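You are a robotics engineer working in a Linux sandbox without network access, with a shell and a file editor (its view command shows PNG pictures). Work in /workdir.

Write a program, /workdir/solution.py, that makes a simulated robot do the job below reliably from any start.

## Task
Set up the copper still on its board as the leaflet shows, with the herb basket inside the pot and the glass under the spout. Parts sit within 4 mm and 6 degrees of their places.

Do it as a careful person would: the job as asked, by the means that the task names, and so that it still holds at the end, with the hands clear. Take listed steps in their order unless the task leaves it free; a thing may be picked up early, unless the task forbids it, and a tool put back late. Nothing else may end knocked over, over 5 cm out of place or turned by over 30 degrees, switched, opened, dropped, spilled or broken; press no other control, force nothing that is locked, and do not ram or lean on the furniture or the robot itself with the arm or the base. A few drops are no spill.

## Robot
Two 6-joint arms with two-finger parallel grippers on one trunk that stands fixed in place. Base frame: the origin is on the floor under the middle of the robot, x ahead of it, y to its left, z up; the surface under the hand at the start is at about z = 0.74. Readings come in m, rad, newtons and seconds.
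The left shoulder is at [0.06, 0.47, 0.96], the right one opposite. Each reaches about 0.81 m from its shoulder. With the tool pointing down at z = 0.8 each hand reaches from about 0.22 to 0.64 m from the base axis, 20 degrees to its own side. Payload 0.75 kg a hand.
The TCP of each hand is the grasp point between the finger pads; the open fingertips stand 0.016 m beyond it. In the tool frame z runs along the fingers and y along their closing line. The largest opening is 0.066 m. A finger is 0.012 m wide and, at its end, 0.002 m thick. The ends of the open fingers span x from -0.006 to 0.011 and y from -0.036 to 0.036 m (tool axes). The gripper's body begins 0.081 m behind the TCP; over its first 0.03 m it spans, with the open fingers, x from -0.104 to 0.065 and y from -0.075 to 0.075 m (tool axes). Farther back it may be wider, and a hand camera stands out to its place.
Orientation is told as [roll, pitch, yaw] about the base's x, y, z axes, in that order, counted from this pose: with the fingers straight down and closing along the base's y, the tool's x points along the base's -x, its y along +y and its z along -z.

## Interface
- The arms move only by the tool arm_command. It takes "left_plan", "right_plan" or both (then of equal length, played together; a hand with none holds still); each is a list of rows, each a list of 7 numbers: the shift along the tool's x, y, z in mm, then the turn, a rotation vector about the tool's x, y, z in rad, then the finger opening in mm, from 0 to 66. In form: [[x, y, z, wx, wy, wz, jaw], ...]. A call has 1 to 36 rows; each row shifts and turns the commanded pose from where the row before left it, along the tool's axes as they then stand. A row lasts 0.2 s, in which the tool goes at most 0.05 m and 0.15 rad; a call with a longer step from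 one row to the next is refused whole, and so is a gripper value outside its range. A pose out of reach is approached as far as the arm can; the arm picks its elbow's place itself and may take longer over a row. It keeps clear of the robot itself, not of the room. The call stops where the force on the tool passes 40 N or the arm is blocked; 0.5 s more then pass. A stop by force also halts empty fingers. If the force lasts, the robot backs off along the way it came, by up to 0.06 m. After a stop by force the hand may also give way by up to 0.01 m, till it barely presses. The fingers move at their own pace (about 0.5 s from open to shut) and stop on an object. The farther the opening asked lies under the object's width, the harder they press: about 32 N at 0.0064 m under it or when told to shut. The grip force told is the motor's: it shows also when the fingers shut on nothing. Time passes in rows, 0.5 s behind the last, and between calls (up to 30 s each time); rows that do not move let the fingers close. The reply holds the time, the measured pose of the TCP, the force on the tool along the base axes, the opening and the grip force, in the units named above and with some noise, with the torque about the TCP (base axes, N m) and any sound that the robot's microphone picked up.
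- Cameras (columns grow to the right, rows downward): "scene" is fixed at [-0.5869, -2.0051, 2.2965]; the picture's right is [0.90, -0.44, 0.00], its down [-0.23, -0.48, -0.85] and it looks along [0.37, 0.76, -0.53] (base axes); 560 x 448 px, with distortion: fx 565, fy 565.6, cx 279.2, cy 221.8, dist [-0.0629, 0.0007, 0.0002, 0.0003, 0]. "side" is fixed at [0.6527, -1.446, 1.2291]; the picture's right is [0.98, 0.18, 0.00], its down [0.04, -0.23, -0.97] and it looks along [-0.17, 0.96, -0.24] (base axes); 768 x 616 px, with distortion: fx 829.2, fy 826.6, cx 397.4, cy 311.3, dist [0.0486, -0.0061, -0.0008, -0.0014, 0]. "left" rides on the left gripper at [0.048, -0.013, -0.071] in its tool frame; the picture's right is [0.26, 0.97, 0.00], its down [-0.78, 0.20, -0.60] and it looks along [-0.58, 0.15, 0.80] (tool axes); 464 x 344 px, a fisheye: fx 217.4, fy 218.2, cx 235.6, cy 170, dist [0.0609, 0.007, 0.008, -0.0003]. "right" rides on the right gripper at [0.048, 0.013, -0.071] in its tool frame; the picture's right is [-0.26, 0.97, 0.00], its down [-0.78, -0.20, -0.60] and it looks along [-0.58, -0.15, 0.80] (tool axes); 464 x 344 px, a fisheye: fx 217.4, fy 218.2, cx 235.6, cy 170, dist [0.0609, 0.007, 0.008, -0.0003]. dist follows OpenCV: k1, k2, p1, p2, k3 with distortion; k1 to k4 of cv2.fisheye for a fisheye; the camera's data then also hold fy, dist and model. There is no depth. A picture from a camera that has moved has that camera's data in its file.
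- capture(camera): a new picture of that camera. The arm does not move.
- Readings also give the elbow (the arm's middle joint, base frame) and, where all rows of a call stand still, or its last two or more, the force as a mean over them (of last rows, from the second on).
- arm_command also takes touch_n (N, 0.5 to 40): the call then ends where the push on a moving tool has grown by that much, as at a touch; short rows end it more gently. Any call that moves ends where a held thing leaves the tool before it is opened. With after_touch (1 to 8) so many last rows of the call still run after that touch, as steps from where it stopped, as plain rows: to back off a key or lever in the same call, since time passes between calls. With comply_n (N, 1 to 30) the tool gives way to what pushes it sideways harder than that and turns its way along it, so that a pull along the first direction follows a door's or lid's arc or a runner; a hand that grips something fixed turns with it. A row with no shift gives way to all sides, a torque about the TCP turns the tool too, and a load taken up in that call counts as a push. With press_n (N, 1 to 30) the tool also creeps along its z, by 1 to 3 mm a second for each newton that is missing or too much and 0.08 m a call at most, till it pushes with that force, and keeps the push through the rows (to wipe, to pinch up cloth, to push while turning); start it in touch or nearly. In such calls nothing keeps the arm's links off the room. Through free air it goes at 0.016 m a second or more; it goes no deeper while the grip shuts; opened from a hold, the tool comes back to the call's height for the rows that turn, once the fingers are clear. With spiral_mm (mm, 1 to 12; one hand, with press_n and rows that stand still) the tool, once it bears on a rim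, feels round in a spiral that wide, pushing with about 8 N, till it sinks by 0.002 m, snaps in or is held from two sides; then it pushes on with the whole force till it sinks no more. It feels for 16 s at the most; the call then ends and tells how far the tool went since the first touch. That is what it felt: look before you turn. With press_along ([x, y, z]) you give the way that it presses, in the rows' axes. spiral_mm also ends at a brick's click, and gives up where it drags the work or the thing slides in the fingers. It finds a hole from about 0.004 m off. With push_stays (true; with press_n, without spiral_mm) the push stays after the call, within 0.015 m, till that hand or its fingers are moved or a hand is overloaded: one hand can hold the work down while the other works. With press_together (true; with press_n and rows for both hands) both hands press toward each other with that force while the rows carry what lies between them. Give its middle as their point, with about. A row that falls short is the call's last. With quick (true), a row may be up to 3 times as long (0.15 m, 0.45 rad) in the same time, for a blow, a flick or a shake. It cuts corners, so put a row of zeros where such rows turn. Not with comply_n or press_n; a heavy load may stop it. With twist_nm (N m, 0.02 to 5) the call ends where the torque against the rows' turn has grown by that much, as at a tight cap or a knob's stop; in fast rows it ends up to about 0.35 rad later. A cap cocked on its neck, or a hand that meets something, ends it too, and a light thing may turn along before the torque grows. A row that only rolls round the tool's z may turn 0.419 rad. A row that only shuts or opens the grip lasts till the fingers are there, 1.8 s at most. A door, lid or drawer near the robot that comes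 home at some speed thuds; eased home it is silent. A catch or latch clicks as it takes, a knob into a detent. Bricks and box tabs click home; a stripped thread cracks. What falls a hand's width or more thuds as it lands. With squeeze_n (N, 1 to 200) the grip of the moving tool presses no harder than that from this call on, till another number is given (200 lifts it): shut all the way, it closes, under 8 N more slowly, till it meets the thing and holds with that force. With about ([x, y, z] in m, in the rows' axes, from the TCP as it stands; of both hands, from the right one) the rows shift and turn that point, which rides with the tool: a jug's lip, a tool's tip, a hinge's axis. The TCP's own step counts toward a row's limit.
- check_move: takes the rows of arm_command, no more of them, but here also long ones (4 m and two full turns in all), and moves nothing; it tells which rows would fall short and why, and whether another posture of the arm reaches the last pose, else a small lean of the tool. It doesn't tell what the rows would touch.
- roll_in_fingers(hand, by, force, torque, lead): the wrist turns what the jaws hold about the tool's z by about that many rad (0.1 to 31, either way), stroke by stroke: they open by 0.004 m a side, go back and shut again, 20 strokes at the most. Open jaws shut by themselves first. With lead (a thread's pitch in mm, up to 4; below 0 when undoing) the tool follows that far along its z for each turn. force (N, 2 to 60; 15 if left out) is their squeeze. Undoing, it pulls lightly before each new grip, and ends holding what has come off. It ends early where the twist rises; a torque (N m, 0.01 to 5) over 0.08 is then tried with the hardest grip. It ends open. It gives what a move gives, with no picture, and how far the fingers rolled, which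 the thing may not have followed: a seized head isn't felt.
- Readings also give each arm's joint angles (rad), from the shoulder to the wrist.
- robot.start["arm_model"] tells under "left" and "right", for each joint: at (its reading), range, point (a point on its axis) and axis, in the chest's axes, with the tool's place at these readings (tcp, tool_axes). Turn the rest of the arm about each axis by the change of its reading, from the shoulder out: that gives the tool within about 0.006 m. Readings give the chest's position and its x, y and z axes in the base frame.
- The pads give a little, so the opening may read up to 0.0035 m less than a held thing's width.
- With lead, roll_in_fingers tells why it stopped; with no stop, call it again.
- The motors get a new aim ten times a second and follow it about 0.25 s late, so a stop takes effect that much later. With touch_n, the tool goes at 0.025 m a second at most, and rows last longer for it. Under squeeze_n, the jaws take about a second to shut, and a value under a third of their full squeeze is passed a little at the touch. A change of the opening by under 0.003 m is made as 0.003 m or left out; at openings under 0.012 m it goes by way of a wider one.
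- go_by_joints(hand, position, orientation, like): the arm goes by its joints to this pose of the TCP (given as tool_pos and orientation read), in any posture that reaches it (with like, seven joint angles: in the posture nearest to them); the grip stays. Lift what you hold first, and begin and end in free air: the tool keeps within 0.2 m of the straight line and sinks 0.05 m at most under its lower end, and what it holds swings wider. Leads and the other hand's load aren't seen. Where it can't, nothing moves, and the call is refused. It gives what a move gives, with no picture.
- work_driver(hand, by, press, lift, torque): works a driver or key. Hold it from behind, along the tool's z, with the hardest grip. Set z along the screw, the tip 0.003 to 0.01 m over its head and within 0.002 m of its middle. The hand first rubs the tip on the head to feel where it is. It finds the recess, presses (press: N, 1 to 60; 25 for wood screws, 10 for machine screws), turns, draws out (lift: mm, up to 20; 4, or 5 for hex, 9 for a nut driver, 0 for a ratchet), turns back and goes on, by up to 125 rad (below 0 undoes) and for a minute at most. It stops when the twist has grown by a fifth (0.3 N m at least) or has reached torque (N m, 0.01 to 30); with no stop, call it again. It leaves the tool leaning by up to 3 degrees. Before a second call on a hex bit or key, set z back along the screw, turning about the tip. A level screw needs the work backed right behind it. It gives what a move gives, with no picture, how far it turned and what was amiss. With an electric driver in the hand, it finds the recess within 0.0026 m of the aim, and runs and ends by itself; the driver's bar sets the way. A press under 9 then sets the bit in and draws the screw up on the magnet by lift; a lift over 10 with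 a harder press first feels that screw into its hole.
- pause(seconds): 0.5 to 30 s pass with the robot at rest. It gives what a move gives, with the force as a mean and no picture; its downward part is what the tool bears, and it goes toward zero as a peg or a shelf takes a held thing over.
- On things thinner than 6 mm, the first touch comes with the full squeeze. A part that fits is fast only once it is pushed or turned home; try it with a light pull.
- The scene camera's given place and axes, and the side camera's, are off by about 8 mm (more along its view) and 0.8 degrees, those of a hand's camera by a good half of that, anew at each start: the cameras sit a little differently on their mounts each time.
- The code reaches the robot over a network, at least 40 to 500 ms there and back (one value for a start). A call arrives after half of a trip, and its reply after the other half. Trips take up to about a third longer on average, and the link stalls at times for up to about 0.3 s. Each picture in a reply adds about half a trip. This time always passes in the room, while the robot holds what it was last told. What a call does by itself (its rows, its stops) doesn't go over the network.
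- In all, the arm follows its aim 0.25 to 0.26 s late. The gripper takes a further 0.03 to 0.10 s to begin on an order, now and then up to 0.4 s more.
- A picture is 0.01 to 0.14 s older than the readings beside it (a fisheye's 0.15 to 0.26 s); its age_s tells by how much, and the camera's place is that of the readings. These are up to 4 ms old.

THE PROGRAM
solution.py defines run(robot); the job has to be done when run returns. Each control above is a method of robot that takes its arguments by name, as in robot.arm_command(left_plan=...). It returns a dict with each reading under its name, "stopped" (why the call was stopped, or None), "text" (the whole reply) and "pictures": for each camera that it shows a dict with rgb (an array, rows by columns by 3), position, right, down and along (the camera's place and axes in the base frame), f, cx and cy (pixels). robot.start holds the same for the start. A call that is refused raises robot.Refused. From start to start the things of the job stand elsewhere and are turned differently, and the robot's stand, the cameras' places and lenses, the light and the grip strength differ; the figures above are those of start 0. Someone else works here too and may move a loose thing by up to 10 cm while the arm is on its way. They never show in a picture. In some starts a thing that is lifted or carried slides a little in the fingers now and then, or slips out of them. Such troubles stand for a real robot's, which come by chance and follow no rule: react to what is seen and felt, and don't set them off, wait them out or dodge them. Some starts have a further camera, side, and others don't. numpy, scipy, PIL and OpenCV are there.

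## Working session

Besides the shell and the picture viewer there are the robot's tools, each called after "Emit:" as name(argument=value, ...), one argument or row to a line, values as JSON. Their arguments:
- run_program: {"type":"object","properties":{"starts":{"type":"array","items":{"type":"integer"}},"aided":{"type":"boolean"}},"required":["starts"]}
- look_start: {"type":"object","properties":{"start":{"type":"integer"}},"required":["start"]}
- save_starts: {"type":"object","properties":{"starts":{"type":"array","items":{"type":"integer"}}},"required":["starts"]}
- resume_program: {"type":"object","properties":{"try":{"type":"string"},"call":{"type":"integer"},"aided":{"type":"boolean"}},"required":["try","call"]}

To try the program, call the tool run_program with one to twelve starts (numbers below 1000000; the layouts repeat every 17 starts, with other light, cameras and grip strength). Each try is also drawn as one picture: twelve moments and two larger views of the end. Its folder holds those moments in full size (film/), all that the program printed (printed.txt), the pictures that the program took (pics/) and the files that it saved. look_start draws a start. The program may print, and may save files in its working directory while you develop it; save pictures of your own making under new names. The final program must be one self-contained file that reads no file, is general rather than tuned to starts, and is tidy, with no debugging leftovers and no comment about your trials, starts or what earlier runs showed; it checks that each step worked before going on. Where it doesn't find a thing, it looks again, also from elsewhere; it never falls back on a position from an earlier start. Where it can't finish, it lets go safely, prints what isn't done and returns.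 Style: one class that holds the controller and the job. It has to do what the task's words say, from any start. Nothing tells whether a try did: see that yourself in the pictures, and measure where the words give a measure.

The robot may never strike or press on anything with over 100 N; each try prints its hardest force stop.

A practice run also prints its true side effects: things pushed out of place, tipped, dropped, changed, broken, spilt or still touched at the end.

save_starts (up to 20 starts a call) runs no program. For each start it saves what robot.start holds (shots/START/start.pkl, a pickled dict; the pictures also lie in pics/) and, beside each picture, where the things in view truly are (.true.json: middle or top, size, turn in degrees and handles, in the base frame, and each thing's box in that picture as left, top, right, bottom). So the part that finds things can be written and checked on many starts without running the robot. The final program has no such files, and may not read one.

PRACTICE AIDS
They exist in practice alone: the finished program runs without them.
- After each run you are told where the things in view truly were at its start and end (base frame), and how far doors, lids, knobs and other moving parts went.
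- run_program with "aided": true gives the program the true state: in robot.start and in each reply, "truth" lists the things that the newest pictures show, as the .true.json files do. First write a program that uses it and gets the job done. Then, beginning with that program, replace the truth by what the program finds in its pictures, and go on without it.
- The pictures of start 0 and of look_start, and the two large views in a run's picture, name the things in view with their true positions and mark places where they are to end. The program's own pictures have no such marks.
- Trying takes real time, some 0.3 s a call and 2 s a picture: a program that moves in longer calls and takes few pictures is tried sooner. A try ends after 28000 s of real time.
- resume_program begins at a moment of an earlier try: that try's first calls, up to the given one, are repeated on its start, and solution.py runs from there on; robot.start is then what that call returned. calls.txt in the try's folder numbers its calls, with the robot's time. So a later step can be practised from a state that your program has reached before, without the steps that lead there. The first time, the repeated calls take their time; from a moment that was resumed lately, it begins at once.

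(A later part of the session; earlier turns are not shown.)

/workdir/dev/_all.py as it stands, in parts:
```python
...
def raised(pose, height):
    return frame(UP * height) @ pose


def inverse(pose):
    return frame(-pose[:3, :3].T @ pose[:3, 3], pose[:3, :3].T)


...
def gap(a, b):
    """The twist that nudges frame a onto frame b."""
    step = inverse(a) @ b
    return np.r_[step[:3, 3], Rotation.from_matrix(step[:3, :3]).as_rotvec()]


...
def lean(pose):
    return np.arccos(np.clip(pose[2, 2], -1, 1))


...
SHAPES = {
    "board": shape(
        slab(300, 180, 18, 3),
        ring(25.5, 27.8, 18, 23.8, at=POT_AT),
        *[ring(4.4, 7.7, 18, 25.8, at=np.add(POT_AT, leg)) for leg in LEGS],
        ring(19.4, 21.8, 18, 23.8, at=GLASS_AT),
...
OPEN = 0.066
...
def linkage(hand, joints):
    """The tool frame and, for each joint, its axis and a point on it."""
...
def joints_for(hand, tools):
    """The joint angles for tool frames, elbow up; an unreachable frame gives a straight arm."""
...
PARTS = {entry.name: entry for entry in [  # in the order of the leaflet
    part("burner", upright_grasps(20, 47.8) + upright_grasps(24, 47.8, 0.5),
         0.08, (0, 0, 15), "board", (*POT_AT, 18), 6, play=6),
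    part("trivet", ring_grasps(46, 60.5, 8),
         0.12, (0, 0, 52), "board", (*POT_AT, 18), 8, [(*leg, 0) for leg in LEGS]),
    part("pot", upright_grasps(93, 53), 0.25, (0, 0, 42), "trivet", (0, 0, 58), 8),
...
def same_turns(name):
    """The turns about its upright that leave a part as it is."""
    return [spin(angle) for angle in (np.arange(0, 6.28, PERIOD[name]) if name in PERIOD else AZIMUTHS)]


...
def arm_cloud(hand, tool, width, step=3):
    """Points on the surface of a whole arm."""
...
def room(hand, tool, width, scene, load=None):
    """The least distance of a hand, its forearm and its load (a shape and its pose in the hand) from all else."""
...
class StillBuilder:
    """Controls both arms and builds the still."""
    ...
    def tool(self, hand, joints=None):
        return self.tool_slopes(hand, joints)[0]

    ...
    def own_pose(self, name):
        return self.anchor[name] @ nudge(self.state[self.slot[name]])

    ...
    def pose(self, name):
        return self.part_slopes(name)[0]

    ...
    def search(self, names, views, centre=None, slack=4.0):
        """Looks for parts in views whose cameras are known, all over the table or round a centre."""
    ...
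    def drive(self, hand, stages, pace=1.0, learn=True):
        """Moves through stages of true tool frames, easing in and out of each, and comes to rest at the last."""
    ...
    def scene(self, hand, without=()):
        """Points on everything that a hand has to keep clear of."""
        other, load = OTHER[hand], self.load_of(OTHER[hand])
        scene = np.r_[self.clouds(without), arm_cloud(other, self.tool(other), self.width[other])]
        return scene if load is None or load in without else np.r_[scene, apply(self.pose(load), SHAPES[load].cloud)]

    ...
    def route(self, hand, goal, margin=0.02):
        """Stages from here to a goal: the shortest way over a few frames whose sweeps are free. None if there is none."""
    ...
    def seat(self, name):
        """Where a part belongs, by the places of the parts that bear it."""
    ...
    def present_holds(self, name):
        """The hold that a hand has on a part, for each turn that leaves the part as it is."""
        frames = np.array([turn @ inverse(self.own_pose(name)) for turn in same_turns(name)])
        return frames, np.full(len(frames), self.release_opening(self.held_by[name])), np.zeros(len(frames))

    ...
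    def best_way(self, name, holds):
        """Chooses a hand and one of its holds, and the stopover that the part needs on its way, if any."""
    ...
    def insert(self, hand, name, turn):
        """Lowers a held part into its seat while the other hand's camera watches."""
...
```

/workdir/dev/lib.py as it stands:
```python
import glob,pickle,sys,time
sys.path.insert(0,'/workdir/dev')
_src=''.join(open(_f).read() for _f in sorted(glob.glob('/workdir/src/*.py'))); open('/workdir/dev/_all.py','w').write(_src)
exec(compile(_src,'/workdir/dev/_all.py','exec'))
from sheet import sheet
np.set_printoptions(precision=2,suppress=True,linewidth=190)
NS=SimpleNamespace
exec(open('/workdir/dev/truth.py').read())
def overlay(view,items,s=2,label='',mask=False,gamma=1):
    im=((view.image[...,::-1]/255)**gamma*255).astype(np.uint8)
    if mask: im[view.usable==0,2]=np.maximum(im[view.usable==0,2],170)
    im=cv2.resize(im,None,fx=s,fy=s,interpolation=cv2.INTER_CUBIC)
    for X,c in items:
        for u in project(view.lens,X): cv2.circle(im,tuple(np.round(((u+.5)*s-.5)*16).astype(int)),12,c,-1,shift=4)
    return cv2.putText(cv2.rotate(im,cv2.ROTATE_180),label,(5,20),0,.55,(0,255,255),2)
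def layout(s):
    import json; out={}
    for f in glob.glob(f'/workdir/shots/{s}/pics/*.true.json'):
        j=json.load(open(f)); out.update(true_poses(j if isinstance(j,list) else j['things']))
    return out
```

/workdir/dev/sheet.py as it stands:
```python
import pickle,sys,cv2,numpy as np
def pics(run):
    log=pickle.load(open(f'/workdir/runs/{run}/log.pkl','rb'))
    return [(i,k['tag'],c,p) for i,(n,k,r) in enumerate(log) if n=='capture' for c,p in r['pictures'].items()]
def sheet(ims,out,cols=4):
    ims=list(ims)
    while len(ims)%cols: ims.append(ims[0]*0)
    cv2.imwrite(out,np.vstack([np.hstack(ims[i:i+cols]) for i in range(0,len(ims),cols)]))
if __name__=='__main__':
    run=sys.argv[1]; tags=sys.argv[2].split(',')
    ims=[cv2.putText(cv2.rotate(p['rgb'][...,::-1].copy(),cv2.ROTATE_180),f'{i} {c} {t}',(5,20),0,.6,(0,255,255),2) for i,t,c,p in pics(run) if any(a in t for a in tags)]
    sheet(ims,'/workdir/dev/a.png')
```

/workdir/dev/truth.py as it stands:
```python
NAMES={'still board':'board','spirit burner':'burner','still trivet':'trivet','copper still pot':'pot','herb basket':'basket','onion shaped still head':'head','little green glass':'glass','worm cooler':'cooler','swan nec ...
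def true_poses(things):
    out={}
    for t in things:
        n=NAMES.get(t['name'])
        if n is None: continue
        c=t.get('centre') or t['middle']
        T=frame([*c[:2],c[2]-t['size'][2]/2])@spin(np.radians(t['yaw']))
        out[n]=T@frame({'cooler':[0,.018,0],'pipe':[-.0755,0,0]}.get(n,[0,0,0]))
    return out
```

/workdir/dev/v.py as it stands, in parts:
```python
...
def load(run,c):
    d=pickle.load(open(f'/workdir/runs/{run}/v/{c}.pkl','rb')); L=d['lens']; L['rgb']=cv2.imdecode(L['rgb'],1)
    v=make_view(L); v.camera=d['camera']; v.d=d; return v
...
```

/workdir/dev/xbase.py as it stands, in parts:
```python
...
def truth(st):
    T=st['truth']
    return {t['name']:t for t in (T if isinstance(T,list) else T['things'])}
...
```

```bash
cd /workdir; export OMP_NUM_THREADS=1; python - <<'EOF'
import sys; sys.path.insert(0,'/workdir/dev')
from lib import *
D={d['n']:d for d in pickle.load(open('runs/012_start13/st/drives.pkl','rb'))}
A=linkage('left',D[66]['q1'])
print(D[68]['want'],D[70]['q0'])
for t in np.linspace(0,1,9):
    B=linkage('right',D[68]['q0']*(1-t)+t*D[68]['want']); a,b=arm_cloud('left',A.tool,.047,1),arm_cloud('right',B.tool,OPEN,1); d,i=cKDTree(a).query(b); print(B.tool[:3,3],'%.3f'%d.min(),d.argmin(),i[d.argmin()],b[d.argmin()])
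# servo behaviour in fine moves
rows=[]
for r in ('012_start13','012_start12','012_start16','012_start6'):
    for d in pickle.load(open(f'runs/{r}/st/drives.pkl','rb')):
        if 'q1' in d and d['pace']<.6:
            h=d['hand']; e=gap(linkage(h,d['want']).tool,linkage(h,d['q1']).tool); e=linkage(h,d['want']).tool[:3,:3]@e[:3]
            rows.append((d['load'] or '-',d['pace'],np.linalg.norm(linkage(h,d['want']).tool[:3,3]-linkage(h,d['q0']).tool[:3,3]),e,d['q1']-d['want'],d['want']-d['q0']))
for n in ['-',*PARTS]:
    R=[r for r in rows if r[0]==n and r[1]==.5]
    if R: print(n,len(R),'rms mm',np.sqrt(np.mean([r[3]**2 for r in R],0))*1e3,'mean mrad',np.mean([r[4] for r in R],0)*1e3,'sd',np.std([r[4] for r in R],0)*1e3)
EOF
```

```text
[ 1.35  0.57  1.24 -0.74  0.84  1.2 ] [ 1.07  0.51  1.37 -0.11  0.93  0.18]
[ 0.4  -0.08  0.89] 0.045 4339 1255 [ 0.42 -0.05  0.88]
[ 0.36 -0.06  0.87] 0.036 4284 1255 [ 0.4  -0.05  0.88]
[ 0.34 -0.05  0.86] 0.035 4196 1255 [ 0.39 -0.05  0.88]
[ 0.33 -0.04  0.86] 0.023 728 1292 [0.4  0.01 1.  ]
[ 0.33 -0.02  0.86] 0.011 751 703 [0.38 0.04 0.99]
[ 0.33 -0.    0.87] 0.004 791 703 [0.38 0.05 0.99]
[0.32 0.03 0.89] 0.009 855 625 [0.34 0.08 1.02]
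[0.31 0.06 0.93] 0.022 869 574 [0.31 0.11 1.06]
[0.29 0.1  0.97] 0.051 4284 624 [0.31 0.07 0.98]
- 136 rms mm [1.27 0.95 1.39] mean mrad [ 0.12 -0.49  0.26  0.19  0.24  0.22] sd [2.01 2.77 4.14 5.27 3.67 5.52]
burner 33 rms mm [0.86 0.84 1.16] mean mrad [-0.39 -0.24  0.25  0.43 -0.51 -0.92] sd [1.39 2.52 3.   5.43 3.46 5.66]
trivet 52 rms mm [0.75 0.71 1.73] mean mrad [ 0.11  0.4   0.35 -0.57 -0.18  0.11] sd [1.06 3.42 3.58 3.6  4.12 4.12]
pot 38 rms mm [0.97 0.69 1.33] mean mrad [ 0.04  1.13 -0.27 -0.67 -1.64  0.53] sd [0.93 2.91 3.29 6.22 3.8  5.59]
basket 30 rms mm [0.59 0.71 1.19] mean mrad [ 0.07  0.58 -0.09  0.14 -0.55  0.25] sd [1.25 1.45 3.2  3.28 3.05 4.04]
head 77 rms mm [0.71 0.68 1.7 ] mean mrad [ 0.1   0.36 -0.02  0.04 -0.09  0.06] sd [1.3  2.31 4.74 3.55 4.44 3.28]
glass 47 rms mm [1.04 0.98 1.01] mean mrad [-0.09 -0.18  0.65 -0.2  -0.15  0.31] sd [2.37 2.3  3.1  2.47 3.86 3.55]
cooler 16 rms mm [0.72 0.77 1.46] mean mrad [-0.    0.1   0.07 -0.13 -0.7  -0.79] sd [1.1  2.09 4.1  4.36 3.39 2.67]
```

```bash
cd /workdir; export OMP_NUM_THREADS=1; cat >> dev/lib.py <<'EOF'
def restore(run,tag):
    B=StillBuilder.__new__(StillBuilder); D,n,truth=pickle.load(open(f'/workdir/runs/{run}/st/{tag}.pkl','rb')); B.__dict__.update(D); B.truth=truth; return B
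EOF
python - <<'EOF'
import sys; sys.path.insert(0,'/workdir/dev')
from lib import *
B=restore('012_start16','c384'); n='cooler'; h='right'
print(B.anchor.keys(), B.pose('holder')[:3,3], B.pose(n)[:3,3])
H=B.present_holds(n); w=B.best_way(n,{h:H}); goal=raised(B.seat(n)@same_turns(n)[w.hold],.034)@inverse(B.own_pose(n))
st=B.route(h,goal); rows=[]
B.send=lambda hand,aims,**k: rows.extend(aims) or True
B.drive(h,st,.75,False)
sc=B.scene(h)
for i,a in enumerate(rows[:16]):
    T=B.tool(h,joints_for(h,a)); P=T@B.own_pose(n); print(i+1,P[:3,3]*1e3,'lean %.1f'%np.degrees(lean(P)),'room %.0f'%(1e3*room(h,T,.018,sc,(SHAPES[n],B.own_pose(n)))))
print(len(rows),len(st)); R=restore('012_start16','c388'); print(R.last_seen, R.truth['cooler'][0])
EOF
```

```text
dict_keys(['board', 'rest', 'pot', 'cooler', 'head', 'pipe', 'trivet', 'basket', 'burner', 'glass', 'holder', 'thermometer']) [ 0.47 -0.29  0.74] [ 0.41 -0.44  0.76]
1 [ 416.58 -437.28  764.94] lean 1.6 room 24
2 [ 419.98 -432.83  767.21] lean 1.7 room 26
3 [ 425.27 -425.62  770.87] lean 1.7 room 30
4 [ 432.12 -415.9   775.83] lean 1.7 room 30
5 [ 443.26 -404.55  781.67] lean 2.0 room 30
6 [ 452.12 -390.27  789.04] lean 2.1 room 30
7 [ 461.39 -374.05  797.48] lean 2.1 room 30
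8 [ 470.66 -356.16  806.93] lean 2.2 room 30
9 [ 479.49 -337.95  817.01] lean 2.1 room 30
10 [ 487.85 -317.62  828.24] lean 2.1 room 30
11 [ 495.03 -296.52  840.28] lean 2.1 room 30
12 [ 500.54 -275.7   852.6 ] lean 2.2 room 30
13 [ 504.22 -255.92  864.82] lean 2.2 room 30
14 [ 506.09 -237.42  876.8 ] lean 2.1 room 29
15 [ 503.3  -221.38  887.71] lean 1.5 room 30
16 [ 502.07 -206.11  898.75] lean 1.5 room 30
32 2
{'cooler': array([ 0.48, -0.32,  0.74])} {'name': 'worm cooler', 'centre': [0.403, -0.45, 0.807], 'size': [0.08, 0.116, 0.097], 'yaw': -18.0, 'tilt': 0, 'foot_top_z': [0.758, 0.856]}
```

```bash
cd /workdir; cat > dev/sum.py <<'EOF'
# short account of runs: python dev/sum.py 014
import sys,re,glob,numpy as np
for f in sorted(glob.glob(f'/workdir/runs/{sys.argv[1]}*/log.txt')):
    print('##',f.split('/')[-2]); cur=None; parts=[]
    for l in open(f):
        m=re.match(r'(\d+) t(\d+) (.*)',l)
        if not m: print('  ',l.rstrip()[:150]); continue
        n,t,x=int(m[1]),int(m[2]),m[3]
        if x.startswith('=====') or x.startswith('END'): cur=dict(name=x.split()[1][:4] if x[0]=='=' else x,n=n,t=t,g=[],low=0,ev=[],sup=[],seat=''); parts.append(cur); continue
        if cur is None: continue
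        g=re.search(r'grip \((.*?)\)',x)
        if g: cur['g'].append([float(v) for v in g[1].split()])
        s=re.search(r' '+cur['name']+r'\??(\d+)',x)
        if s and 'look' in x: cur['sup'].append(int(s[1]))
        s=re.search(r'seat (\(.*?\)( yaw \S+)?)',x)
        if s: cur['seat']=s[1]
        if x.startswith('LOWER'): cur['low']+=1
        if x.startswith('PICK'): cur['ev'].append(f'{n}:'+x[5]+x.split()[4]); cur['g'].append(None)
        if x.startswith(('SET_DOWN','FIND')): cur['ev'].append(f'{n}:'+x[:4])
        if 'FAIL in advance' in x: cur['ev'].append(f'{n}:'+re.sub(r'.*\([\'"]|[\'"]\)|the ','',x)[:34])
        if 'MOVED' in x: cur['ev'].append(f'{n}:'+' '.join(x.split()[:5]))
        if '!!' in x: cur['ev'].append(f'{n}:!'+re.sub(r'.*?(\(row \d+: |hand\): |\[.)','',x,count=1)[:36])
    for p,q in zip(parts,parts[1:]+[None]):
        if p['name'].startswith('END'): print('  ',p['n'],p['t'],p['name']); continue
        d=[np.linalg.norm(np.subtract(a,b)) for a,b in zip(p['g'],p['g'][1:]) if a and b]
        print(f"  {p['n']} {p['name']} {(q['t']-p['t']) if q else '?'}s low{p['low']} slide{max(d,default=0):.0f} sup{min(p['sup'],default=0)}/{int(np.median(p['sup'] or [0]))} {p['seat']}",'; '.join(p['ev'][:int(sys.argv[2]) if len(sys.argv)>2 else 9]))
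EOF
python dev/sum.py 012 4
```

```text
## 012_start12
   Traceback (most recent call last):
     File "solution.py", line 1962, in run
       try: B.build()
            ~~~~~~~^^
     File "solution.py", line 1876, in build
       self.install(name)
       ~~~~~~~~~~~~^^^^^^
     File "solution.py", line 1917, in g
       try: r=f(B,*a,**k)
              ~^^^^^^^^^^
     File "solution.py", line 1869, in install
       raise Failure(f"the {name} is not in its place")
   <run_path>.Failure: the pipe is not in its place
  46 burn 80s low1 slide1 sup61/73 (-0.0 -0.2 -0.4) 46:l30
  81 triv 59s low1 slide0 sup70/78 (0.4 0.2 -0.9) yaw -0.3 81:l23
  116 pot 52s low1 slide0 sup60/66 (-0.0 1.0 1.1) 116:l37
  149 bask 67s low1 slide0 sup52/71 (0.1 -0.3 -0.7) 149:l38
  191 head 57s low1 slide0 sup62/73 (0.3 -0.2 1.5) 191:l45; 218:MOVED basket (2.0 0.0 0.0)
  227 glas 71s low1 slide1 sup60/69 (0.4 -0.5 -0.7) 227:r15
  273 cool 83s low2 slide0 sup67/72 (-0.5 -0.1 0.9) yaw 0.1 273:r15
  333 pipe 1482s low0 slide0 sup47/55  333:r68; 342:pipe is not where it was; 345:FIND; 351:r68
   982 2048 END wall 1775
## 012_start13
   Traceback (most recent call last):
     File "solution.py", line 1962, in run
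       try: B.build()
            ~~~~~~~^^
     File "solution.py", line 1876, in build
       self.install(name)
       ~~~~~~~~~~~~^^^^^^
     File "solution.py", line 1917, in g
       try: r=f(B,*a,**k)
              ~^^^^^^^^^^
     File "solution.py", line 1869, in install
       raise Failure(f"the {name} is not in its place")
   <run_path>.Failure: the glass is not in its place
  46 burn 103s low1 slide1 sup55/66 (0.6 -0.8 -0.4) 46:l15; 69:!right hand out of reach, approached ; 69:right arm was stopped
  94 triv 89s low2 slide0 sup69/76 (0.5 -0.5 -0.9) yaw 0.0 94:l8
  161 pot 54s low1 slide0 sup54/66 (-1.0 0.3 0.7) 161:l23
  194 bask 157s low1 slide0 sup50/58 (-1.1 -0.6 0.0) 194:l68; 200:basket is not where it was; 203:FIND; 209:l67
  283 head 178s low6 slide1 sup51/66 (-0.5 0.7 2.0) 283:l30; 366:head does not go into its seat
  425 glas 1753s low3 slide1 sup21/60 (-0.0 0.8 10.7) 425:r7; 493:glass is not where it was; 498:FIND; 552:glass is nowhere to be seen
   1173 2434 END wall 2091
## 012_start16
   Traceback (most recent call last):
     File "solution.py", line 1962, in run
       try: B.build()
            ~~~~~~~^^
     File "solution.py", line 1876, in build
       self.install(name)
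       ~~~~~~~~~~~~^^^^^^
     File "solution.py", line 1917, in g
       try: r=f(B,*a,**k)
              ~^^^^^^^^^^
     File "solution.py", line 1869, in install
       raise Failure(f"the {name} is not in its place")
   <run_path>.Failure: the cooler is not in its place
  46 burn 80s low1 slide1 sup60/74 (0.1 -0.8 -0.2) 46:l30
  86 triv 95s low2 slide0 sup68/76 (-0.0 -0.7 -0.8) yaw -0.1 86:l22
  139 pot 86s low1 slide0 sup56/66 (0.5 -0.8 0.8) 139:l30
  196 bask 76s low1 slide0 sup57/69 (0.9 -0.8 -0.7) 196:l37
  239 head 112s low3 slide0 sup64/68 (0.3 -0.2 1.7) 239:l37
  316 glas 77s low1 slide1 sup54/66 (-0.8 1.2 1.9) 316:r7
  364 cool 1723s low0 slide0 sup55/63  372:r22; 385:!the held thing left the tool; the co; 385:right arm was stopped; 388:FIND
   1060 2353 END wall 1996
## 012_start6
   Traceback (most recent call last):
     File "solution.py", line 1962, in run
       try: B.build()
            ~~~~~~~^^
     File "solution.py", line 1876, in build
       self.install(name)
       ~~~~~~~~~~~~^^^^^^
     File "solution.py", line 1917, in g
       try: r=f(B,*a,**k)
              ~^^^^^^^^^^
     File "solution.py", line 1869, in install
       raise Failure(f"the {name} is not in its place")
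   <run_path>.Failure: the glass is not in its place
  46 burn 72s low1 slide1 sup51/63 (-0.5 0.8 -0.6) 46:l45
  82 triv 83s low1 slide0 sup75/79 (0.5 -0.3 -0.7) yaw -0.0 82:l37
  132 pot 67s low1 slide0 sup55/70 (0.1 -1.3 0.8) 132:l45
  173 bask 81s low1 slide0 sup45/67 (1.0 0.5 -1.2) 173:r37
  225 head 81s low1 slide0 sup59/74 (-0.5 -0.2 1.9) 225:l52
  273 glas 307s low0 slide0 sup49/56  273:r38; 284:glass is not where it was; 288:FIND; 294:r37
   399 791 END wall 762
```

```bash
cd /workdir; ls; ls src dev runs; wc -l src/*
```

```text
dev
pics
runs
shots
solution.py
src
start0
dev:
_all.py
a.png
b.png
ba.pkl
ba.py
ba2.pkl
ba2.py
build.py
c.png
c1.py
cfg.py
coarse.pkl
crop.py
d1.py
d2.py
e1.py
f1.py
fb.py
fm.py
fr.py
geom.py
h1.py
lib.py
m0.png
m1.png
m2.png
m_basket.png
m_board.png
m_burner.png
m_cooler.png
m_glass.png
m_head.png
m_pipe.png
m_pot.png
m_rest.png
m_trivet.png
off.py
p1.py
p2.py
p3.py
par.json
q1.py
shapes.py
sheet.py
sum.py
t1.py
t2.py
t3.py
t4.py
t5.py
t6.py
t7.py
t8.py
tail_log.py
tail_palm.py
tail_probe.py
tail_survey.py
tour_005_start12.pkl
tour_005_start3.pkl
truth.py
us_005_start12_left.png
us_005_start12_right.png
us_005_start3_left.png
us_005_start3_right.png
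v.py
x1.py
x2.py
x3.py
xbase.py
zo.py
zoom.py

runs:
002_start3
003_start0
004_start0
005_start12
005_start3
006_start12
006_start3
007_start3
008_start0
008_start1
008_start2
008_start3
008_start4
008_start5
009_start1
009_start10
009_start11
009_start3
009_start6
009_start7
009_start8
009_start9
010_start12
011_start1
011_start13
012_start12
012_start13
012_start16
012_start6
013_start0

src:
1_geometry.py
2_parts.py
3_arm.py
4_vision.py
5_grasps.py
6a_belief.py
6b_find.py
6c_move.py
6d_plan.py
6e_job.py
  294 src/1_geometry.py
   57 src/2_parts.py
  148 src/3_arm.py
  249 src/4_vision.py
  147 src/5_grasps.py
  223 src/6a_belief.py
  144 src/6b_find.py
  170 src/6c_move.py
  166 src/6d_plan.py
  295 src/6e_job.py
 1893 total
```

```bash
cd /workdir; cat src/1_geometry.py src/2_parts.py
```

```text
"""Sets up the copper still on its board, in the order of the leaflet.

The hand cameras are matched against outline models of the parts. One Kalman
filter holds the errors of both arms and the poses of all parts. One hand
carries a part while the other hand's camera watches it go into its seat.
"""
from contextlib import suppress
from types import SimpleNamespace

import cv2
import numpy as np
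from scipy.interpolate import CubicSpline
from scipy.linalg import block_diag
from scipy.sparse.csgraph import dijkstra
from scipy.spatial import ConvexHull, cKDTree
from scipy.spatial.transform import Rotation

MM = 1e-3
DEG = np.pi / 180
UP = np.array([0.0, 0.0, 1.0])
TABLE = 0.74


# ---------------------------------------------------------------- frames

def unit(v):
    return v / (np.linalg.norm(v, axis=-1, keepdims=True) + 1e-12)


def skew(v):
    return np.array([[0, -v[2], v[1]], [v[2], 0, -v[0]], [-v[1], v[0], 0]])


def rotation(v):
    return cv2.Rodrigues(np.array(v, float))[0]


def frame(position=(0, 0, 0), axes=np.eye(3)):
    pose = np.eye(4)
    pose[:3, :3], pose[:3, 3] = axes, position
    return pose


def spin(angle):
    return frame(axes=rotation([0, 0, angle]))


def raised(pose, height):
    return frame(UP * height) @ pose


def inverse(pose):
    return frame(-pose[:3, :3].T @ pose[:3, 3], pose[:3, :3].T)


def apply(pose, points):
    return points @ pose[:3, :3].T + pose[:3, 3]


def nudge(twist):
    """The frame reached by a shift and a rotation vector."""
    return frame(twist[:3], rotation(twist[3:]))


def gap(a, b):
    """The twist that nudges frame a onto frame b."""
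    step = inverse(a) @ b
    return np.r_[step[:3, 3], Rotation.from_matrix(step[:3, :3]).as_rotvec()]


def carried(pose):
    """Turns a twist of a frame into the twist of `pose`, which rides on it."""
    back = pose[:3, :3].T
    return np.block([[back, -back @ skew(pose[:3, 3])], [np.zeros((3, 3)), back]])


def heading(pose):
    return np.arctan2(pose[1, 0] - pose[0, 1], pose[0, 0] + pose[1, 1])


def lean(pose):
    return np.arccos(np.clip(pose[2, 2], -1, 1))


def levelled(pose):
    return frame(pose[:3, 3]) @ spin(heading(pose))


def wrapped(angle, period=2 * np.pi):
    return (angle + period / 2) % period - period / 2


def between(a, b, step=0.015, turn=0.1):
    """Frames on the straight way from a to b, without a."""
    twist = gap(a, b)
    count = int(max(np.linalg.norm(twist[:3]) / step, np.linalg.norm(twist[3:]) / turn)) + 1
    return [a @ nudge(twist * (i + 1) / count) for i in range(count)]


def spread(shift, turn):
    """A pose covariance from deviations in mm and degrees."""
    return np.diag(np.r_[np.ones(3) * shift * MM, np.ones(3) * turn * DEG] ** 2)


# ---------------------------------------------------------------- solids
# A solid has smooth skins, sharp creases and a signed distance. Sizes are given in mm.

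def curve(points, density=3):
    points = np.array(points, float)
    length = np.r_[0, np.cumsum(np.linalg.norm(np.diff(points, axis=0), axis=1))]
    at = np.interp(np.arange(density * (len(points) - 1) + 1) / density, np.arange(len(points)), length)
    return [tuple(p) for p in CubicSpline(length, points, bc_type="natural")(at)]


def solid(skins, creases, distance, low, high, faces=()):
    return SimpleNamespace(skins=skins, creases=creases, distance=distance, low=low, high=high, faces=faces)


def turned(outline, hidden=(), at=(0, 0), arc=(0, 360)):
    """A solid of revolution. Its (radius, height) outline runs anticlockwise; `hidden` closes it unseen."""
    p = np.array([*outline, *hidden], float) * MM
    centre = np.array([*at, 0]) * MM
    radius = p[:, 0].max()
    angles = np.radians(np.linspace(*arc, int(np.clip(round(radius / MM / 6) * 12, 24, 96)) + 1))
    out = np.c_[np.cos(angles), np.sin(angles), 0 * angles]

    def sweep(rows):
        return rows[:, None, :1] * out + rows[:, None, 1:] * UP

    side = np.roll(p, -1, 0) - p
    normal = unit(side[:, ::-1] * [1, -1])
    sharp = (normal * np.roll(normal, 1, 0)).sum(1) < 0.8
    corner = unit(normal + np.roll(normal, 1, 0))
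    skins, creases = [], []
    for i in range(len(outline)):
        j, length = (i + 1) % len(p), np.linalg.norm(side[i])
        if j < len(outline) and p[i, 0] + p[j, 0] > 0:
            t = np.linspace(0, 1, int(length / (2 * MM)) + 2)[:, None]
            a, b = (normal[i] if sharp[k] or length > 9 * MM else corner[k] for k in (i, j))
            skins.append((sweep(p[i] + t * side[i]) + centre, sweep(unit(a + t * (b - a)))))
        if sharp[i] and p[i, 0] > 0:
            creases.append((sweep(p[[i]])[0] + centre, sweep(corner[[i]])[0], np.cross(UP, out)))

    cell = 0.25 * MM
    origin = np.array([0, p[:, 1].min() - 12 * MM])
    size = ((p.max(0) + 12 * MM - origin) / cell).astype(int) + 1
    inside = np.zeros(size[::-1], np.uint8)
    cv2.fillPoly(inside, [np.round((p - origin) / cell * 16).astype(np.int32)], 1, shift=4)
    field = cell * (cv2.distanceTransform(1 - inside, cv2.DIST_L2, 5) - cv2.distanceTransform(inside, cv2.DIST_L2, 5))

    def distance(points):
        x, y, z = (points - centre).T
        place = (np.c_[np.hypot(x, y), z] - origin) / cell
        index = np.clip(np.round(place), 0, size - 1).astype(int)
        result = field[index[:, 1], index[:, 0]] + np.linalg.norm(place - index, axis=1) * cell
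        if arc != (0, 360):
            in_gap = (np.degrees(np.arctan2(y, x)) - arc[0]) % 360 > arc[1] - arc[0]
            result[in_gap] = np.maximum(result[in_gap], 2 * MM)
        return result

    return solid(skins, creases, distance,
                 centre + [-radius, -radius, p[:, 1].min()], centre + [radius, radius, p[:, 1].max()])


def ring(inner, outer, bottom, top, **place):
    return turned([(inner, bottom), (outer, bottom), (outer, top), (inner, top)], **place)


def rod(radius, bottom, top, **place):
    return turned([(0, bottom), (radius, bottom), (radius, top), (0, top)], **place)


def tube(path, first_radius, last_radius):
    p, radii = np.array(path, float) * MM, np.linspace(first_radius, last_radius, len(path)) * MM
    across = unit(np.cross(p[-1] - p[0], p[len(p) // 2] - p[0]))
    inward = np.cross(unit(np.gradient(p, axis=0)), across)
    angles = np.linspace(0, 2 * np.pi, 25)[:, None]
    normals = np.cos(angles) * across + np.sin(angles) * inward[:, None]
    tree = cKDTree(p)

    def distance(points):
        far, nearest = tree.query(points)
        return far - radii[nearest]

    return solid([(p[:, None] + radii[:, None, None] * normals, normals)], [], distance,
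                 p.min(0) - radii.max(), p.max(0) + radii.max())


def straight_crease(a, b, outward, spacing=2.5 * MM):
    count = int(np.linalg.norm(b - a) / spacing) + 1
    t = (np.arange(count)[:, None] + 0.5) / count
    return a + t * (b - a), np.tile(unit(outward), (count, 1)), np.tile(unit(b - a), (count, 1))


def convex(corners):
    p = np.array(corners, float) * MM
    hull = ConvexHull(p)
    normals = hull.equations[:, :3]
    creases = [straight_crease(*p[np.delete(face, k)], normals[i] + normals[j])
               for i, (face, others) in enumerate(zip(hull.simplices, hull.neighbors))
               for k, j in enumerate(others) if j > i and normals[i] @ normals[j] < 0.9]
    planes = np.unique(hull.equations.round(9), axis=0)
    faces = []
    for a, b, c in p[hull.simplices]:
        u, v = np.meshgrid(*(np.linspace(0, 1, int(np.linalg.norm(e - a) / (6 * MM)) + 2) for e in (b, c)))
        faces.append(a + np.outer(u[u + v <= 1], b - a) + np.outer(v[u + v <= 1], c - a))
    return solid([], creases, lambda points: (points @ planes[:, :3].T + planes[:, 3]).max(1),
                 p.min(0), p.max(0), faces)


def slab(length, width, height, bevel):
    """A block with rounded edges."""
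    half, radius = np.array([length, width, height]) * MM / 2, bevel * MM
    core, centre = half - radius, UP * half[2]
    around = np.linspace(0, 2 * np.pi, 24, endpoint=False)
    skins = []
    for axis in range(3):
        normals = np.roll(np.c_[0 * around, np.cos(around + 0.1), np.sin(around + 0.1)], axis, 1)[[*range(24), 0]]
        along = np.outer(np.linspace(-core[axis], core[axis], int(core[axis] / (1.2 * MM)) + 2), np.eye(3)[axis])
        skins.append((centre + along[:, None] + np.sign(normals) * core + radius * normals,
                      np.tile(normals, (len(along), 1, 1))))

    def distance(points):
        beyond = np.abs(points - centre) - core
        return np.linalg.norm(np.maximum(beyond, 0), axis=1) + np.minimum(beyond.max(1), 0) - radius

    top = np.mgrid[-half[0]:half[0]:6 * MM, -half[1]:half[1]:6 * MM, 2 * half[2]:1:1].reshape(3, -1).T
    return solid(skins, [], distance, centre - half, centre + half, [top])


def shape(*solids):
    """Joins solids. `cloud` samples the surface for collision tests."""
    points, normals, links, count = [np.zeros((0, 3))], [np.zeros((0, 3))], [np.zeros((0, 2), int)], 0
    for skin, skin_normals in (skin for s in solids for skin in s.skins):
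        index = np.arange(skin[..., 0].size).reshape(skin.shape[:2]) + count
        links += [np.c_[index[:-1].ravel(), index[1:].ravel()], np.c_[index[:, :-1].ravel(), index[:, 1:].ravel()]]
        points.append(skin.reshape(-1, 3))
        normals.append(skin_normals.reshape(-1, 3))
        count += index.size
    crease, outward, along = (np.concatenate([points[0], *(c[k] for s in solids for c in s.creases)]) for k in range(3))
    cloud = np.concatenate([crease, *points, *(face for s in solids for face in s.faces)])
    cloud = cloud[np.unique(np.floor(cloud / (5 * MM)), axis=0, return_index=True)[1]]
    return SimpleNamespace(solids=solids, points=np.concatenate(points), normals=np.concatenate(normals),
                           links=np.concatenate(links), crease=crease, outward=outward, along=along, cloud=cloud,
                           low=np.min([s.low for s in solids], 0), high=np.max([s.high for s in solids], 0))


def distance_to(model, points, limit=0.03):
    """Signed distances of points from a shape, cut off at `limit`."""
    result = np.full(len(points), limit)
    for s in model.solids:
        near = np.flatnonzero(((points > s.low - limit) & (points < s.high + limit)).all(1))
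        if len(near):
            result[near] = np.minimum(result[near], s.distance(points[near]))
    return result


def distance_table(model, cell, limit=0.03):
    """A faster form of distance_to for a shape that is asked often."""
    low = model.low - limit
    size = np.ceil((model.high + limit - low) / cell).astype(int) + 1
    table = distance_to(model, np.indices(size).reshape(3, -1).T * cell + low, limit).reshape(size)
    return lambda points: table[tuple(np.clip(((points - low) / cell + 0.5).astype(int), 0, size - 1).T)]


def contour(model, eye):
    """Points on the outlines and creases seen from `eye`, their normals across the view, and the way out."""
    facing = ((model.points - eye) * model.normals).sum(1)
    i, j = model.links[facing[model.links[:, 0]] * facing[model.links[:, 1]] < 0].T
    t = (facing[i] / (facing[i] - facing[j]))[:, None]
    points = model.points[i] + t * (model.points[j] - model.points[i])
    normals = unit(model.normals[i] + t * (model.normals[j] - model.normals[i]))
    across = unit(np.cross(model.crease - eye, model.along))
    across *= np.where((across * model.outward).sum(1) < 0, -1, 1)[:, None]
    return np.r_[points, model.crease], np.r_[normals, across], np.r_[normals, model.outward]


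def blocked(model, eye, points, margin=0.0):
    """Which of the points the shape hides from `eye`."""
    length = np.linalg.norm(eye - points, axis=1)
    way = (eye - points) / length[:, None] + 1e-12
    hit = np.zeros(len(points), bool)
    for s in model.solids:
        a, b = (s.low - margin - points) / way, (s.high + margin - points) / way
        enter, leave = np.maximum(np.minimum(a, b).max(1), 0), np.minimum(np.maximum(a, b).min(1), length)
        rays = np.flatnonzero((leave > enter) & ~hit)
        t = enter[rays]
        while len(rays):
            room = s.distance(points[rays] + t[:, None] * way[rays]) - margin
            hit[rays[room < 0]] = True
            t = t + np.maximum(room, 0.8 * MM)
            going = (room >= 0) & (t < leave[rays])
            rays, t = rays[going], t[going]
    return hit


# ---------------------------------------------------------------- the parts
# Each part's frame lies in the middle of its foot, z up.

POT_AT, COOLER_AT, GLASS_AT = (-78.2, 18.1), (81.9, 18.0), (81.9, -55.3)
LEGS = [(46 * np.cos(a), 46 * np.sin(a)) for a in np.radians([90, 210, 330])]
PIPE_SPAN = 160

SHAPES = {
    "board": shape(
        slab(300, 180, 18, 3),
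        ring(25.5, 27.8, 18, 23.8, at=POT_AT),
        *[ring(4.4, 7.7, 18, 25.8, at=np.add(POT_AT, leg)) for leg in LEGS],
        ring(19.4, 21.8, 18, 23.8, at=GLASS_AT),
        turned([(0, 18), (33.7, 18), (33.7, 25.9), (16.6, 36.1), (16.5, 40), (21.3, 57.7), (14.8, 81.5), (23, 82.5),
                (44.3, 90.9), (44.3, 100), (0, 100)], at=COOLER_AT),
        ring(41.4, 43.3, 100, 116, at=COOLER_AT, arc=(-79, 259))),
    "burner": shape(turned([(0, 0), (23.4, 0), (24.1, 1.2), *curve([(24.1, 20.7), (20.1, 26), (15, 28.8), (7, 29.3)]),
                            (7, 35.3), (2.9, 35.3), (2.9, 42), (0, 42)])),
    "trivet": shape(ring(42.3, 49.9, 54.4, 66), *[rod(3.3, 0, 54.4, at=leg) for leg in LEGS]),
    "pot": shape(turned([(0, 0), *curve([(40.9, 0), (53.7, 10), (59.3, 24), (60.4, 38), (57.2, 52), (48, 66),
                                         (35.6, 76.2), (26.4, 80.4)]), (26.4, 104), (24.6, 104)],
                        hidden=[(24.6, 55), (0, 55)])),
    "basket": shape(turned([(0, 0), (23.2, 0), (23.2, 38.2), (27.2, 38.2), (27.2, 39.4), (20.5, 39.4)],
                           hidden=[(20.5, 2), (0, 2)]),
                    turned([(2.2, 34), (2.2, 46), (4.1, 46), (7, 48.3), (7, 61.7), (4.9, 64), (0, 64)],
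                           hidden=[(0, 2), (2.2, 2)])),
    "head": shape(turned([(28, 0), (30.1, 0), *curve([(30.1, 16), (38.6, 25), (40.2, 38), (37.1, 51), (25.5, 63),
                                                      (16.2, 73), (10.7, 79.5)]), (10.7, 102), (7.7, 102)],
                         hidden=[(7.7, 70), (0, 70), (0, 45), (28, 40)])),
    "glass": shape(turned([(0, 0), (18, 0), (21.8, 55)], hidden=[(20, 55), (16.5, 7), (0, 7)])),
    "cooler": shape(turned([(0, 0), (39.8, 0), (39.8, 69.5), (41.3, 72.2), (36.7, 72.2)], hidden=[(37, 55), (0, 55)]),
                    turned([(9, 75), (9, 97), (7, 97)], hidden=[(7, 55), (9, 55)]),
                    tube(curve([(0, -39, 9.9), (0, -50, 9.9), (0, -60, 9.7), (0, -67, 8.6), (0, -72.9, 4.9)], 4),
                         3.5, 3.5)),
    "pipe": shape(turned([(11.8, 74.5), (14.7, 74.5), (14.7, 92.8), (8.6, 103.2), (6.5, 116), (6, 116.2), (6, 136),
                          (3.5, 136)], hidden=[(3.5, 106), (0, 106), (0, 90), (11.8, 90)]),
                  tube(curve([(4, 0, 108), (25, 0, 115.4), (50, 0, 117), (75, 0, 110.8), (100, 0, 100.4),
                              (125, 0, 84.8), (149.7, 0, 60), (160, 0, 36), (PIPE_SPAN, 0, 18)], 10), 7.3, 4.7),
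                  turned([(0, 0), (4.8, 0), (4.8, 18)], hidden=[(4, 22), (0, 22)], at=(PIPE_SPAN, 0))),
    "thermometer": shape(turned([(0, 33.5), (17, 33.5), (17, 40.5), (16.3, 42), (0, 42)]), rod(1.7, 0, 33.5)),
    "holder": shape(turned([(0, 0), (20, 0), (20, 4.5), (8.8, 4.5), (8.8, 27), (0, 27)])),
    "rest": shape(slab(220, 60, 12, 3), rod(10.6, 12, 102, at=(-80, 0)), ring(6.3, 13, 12, 24.2, at=(80, 0))),
}

COLOUR_OF = {"board": "dark wood", "rest": "pale wood", "pot": "copper", "cooler": "copper", "head": "copper",
             "pipe": "copper", "trivet": "iron", "basket": "brass", "burner": "brass", "glass": "green",
             "holder": "pale wood", "thermometer": "white"}
# After what turn about its upright a part looks the same again; the others are round.
PERIOD = {"board": 2 * np.pi, "rest": 2 * np.pi, "pipe": 2 * np.pi, "cooler": 2 * np.pi, "trivet": 2 * np.pi / 3}
PIPE_ON_REST = 12 * MM


def turns_of(name, step):
    period = PERIOD.get(name, 2 * np.pi)
    return np.arange(0, period - 1e-6, step)
```

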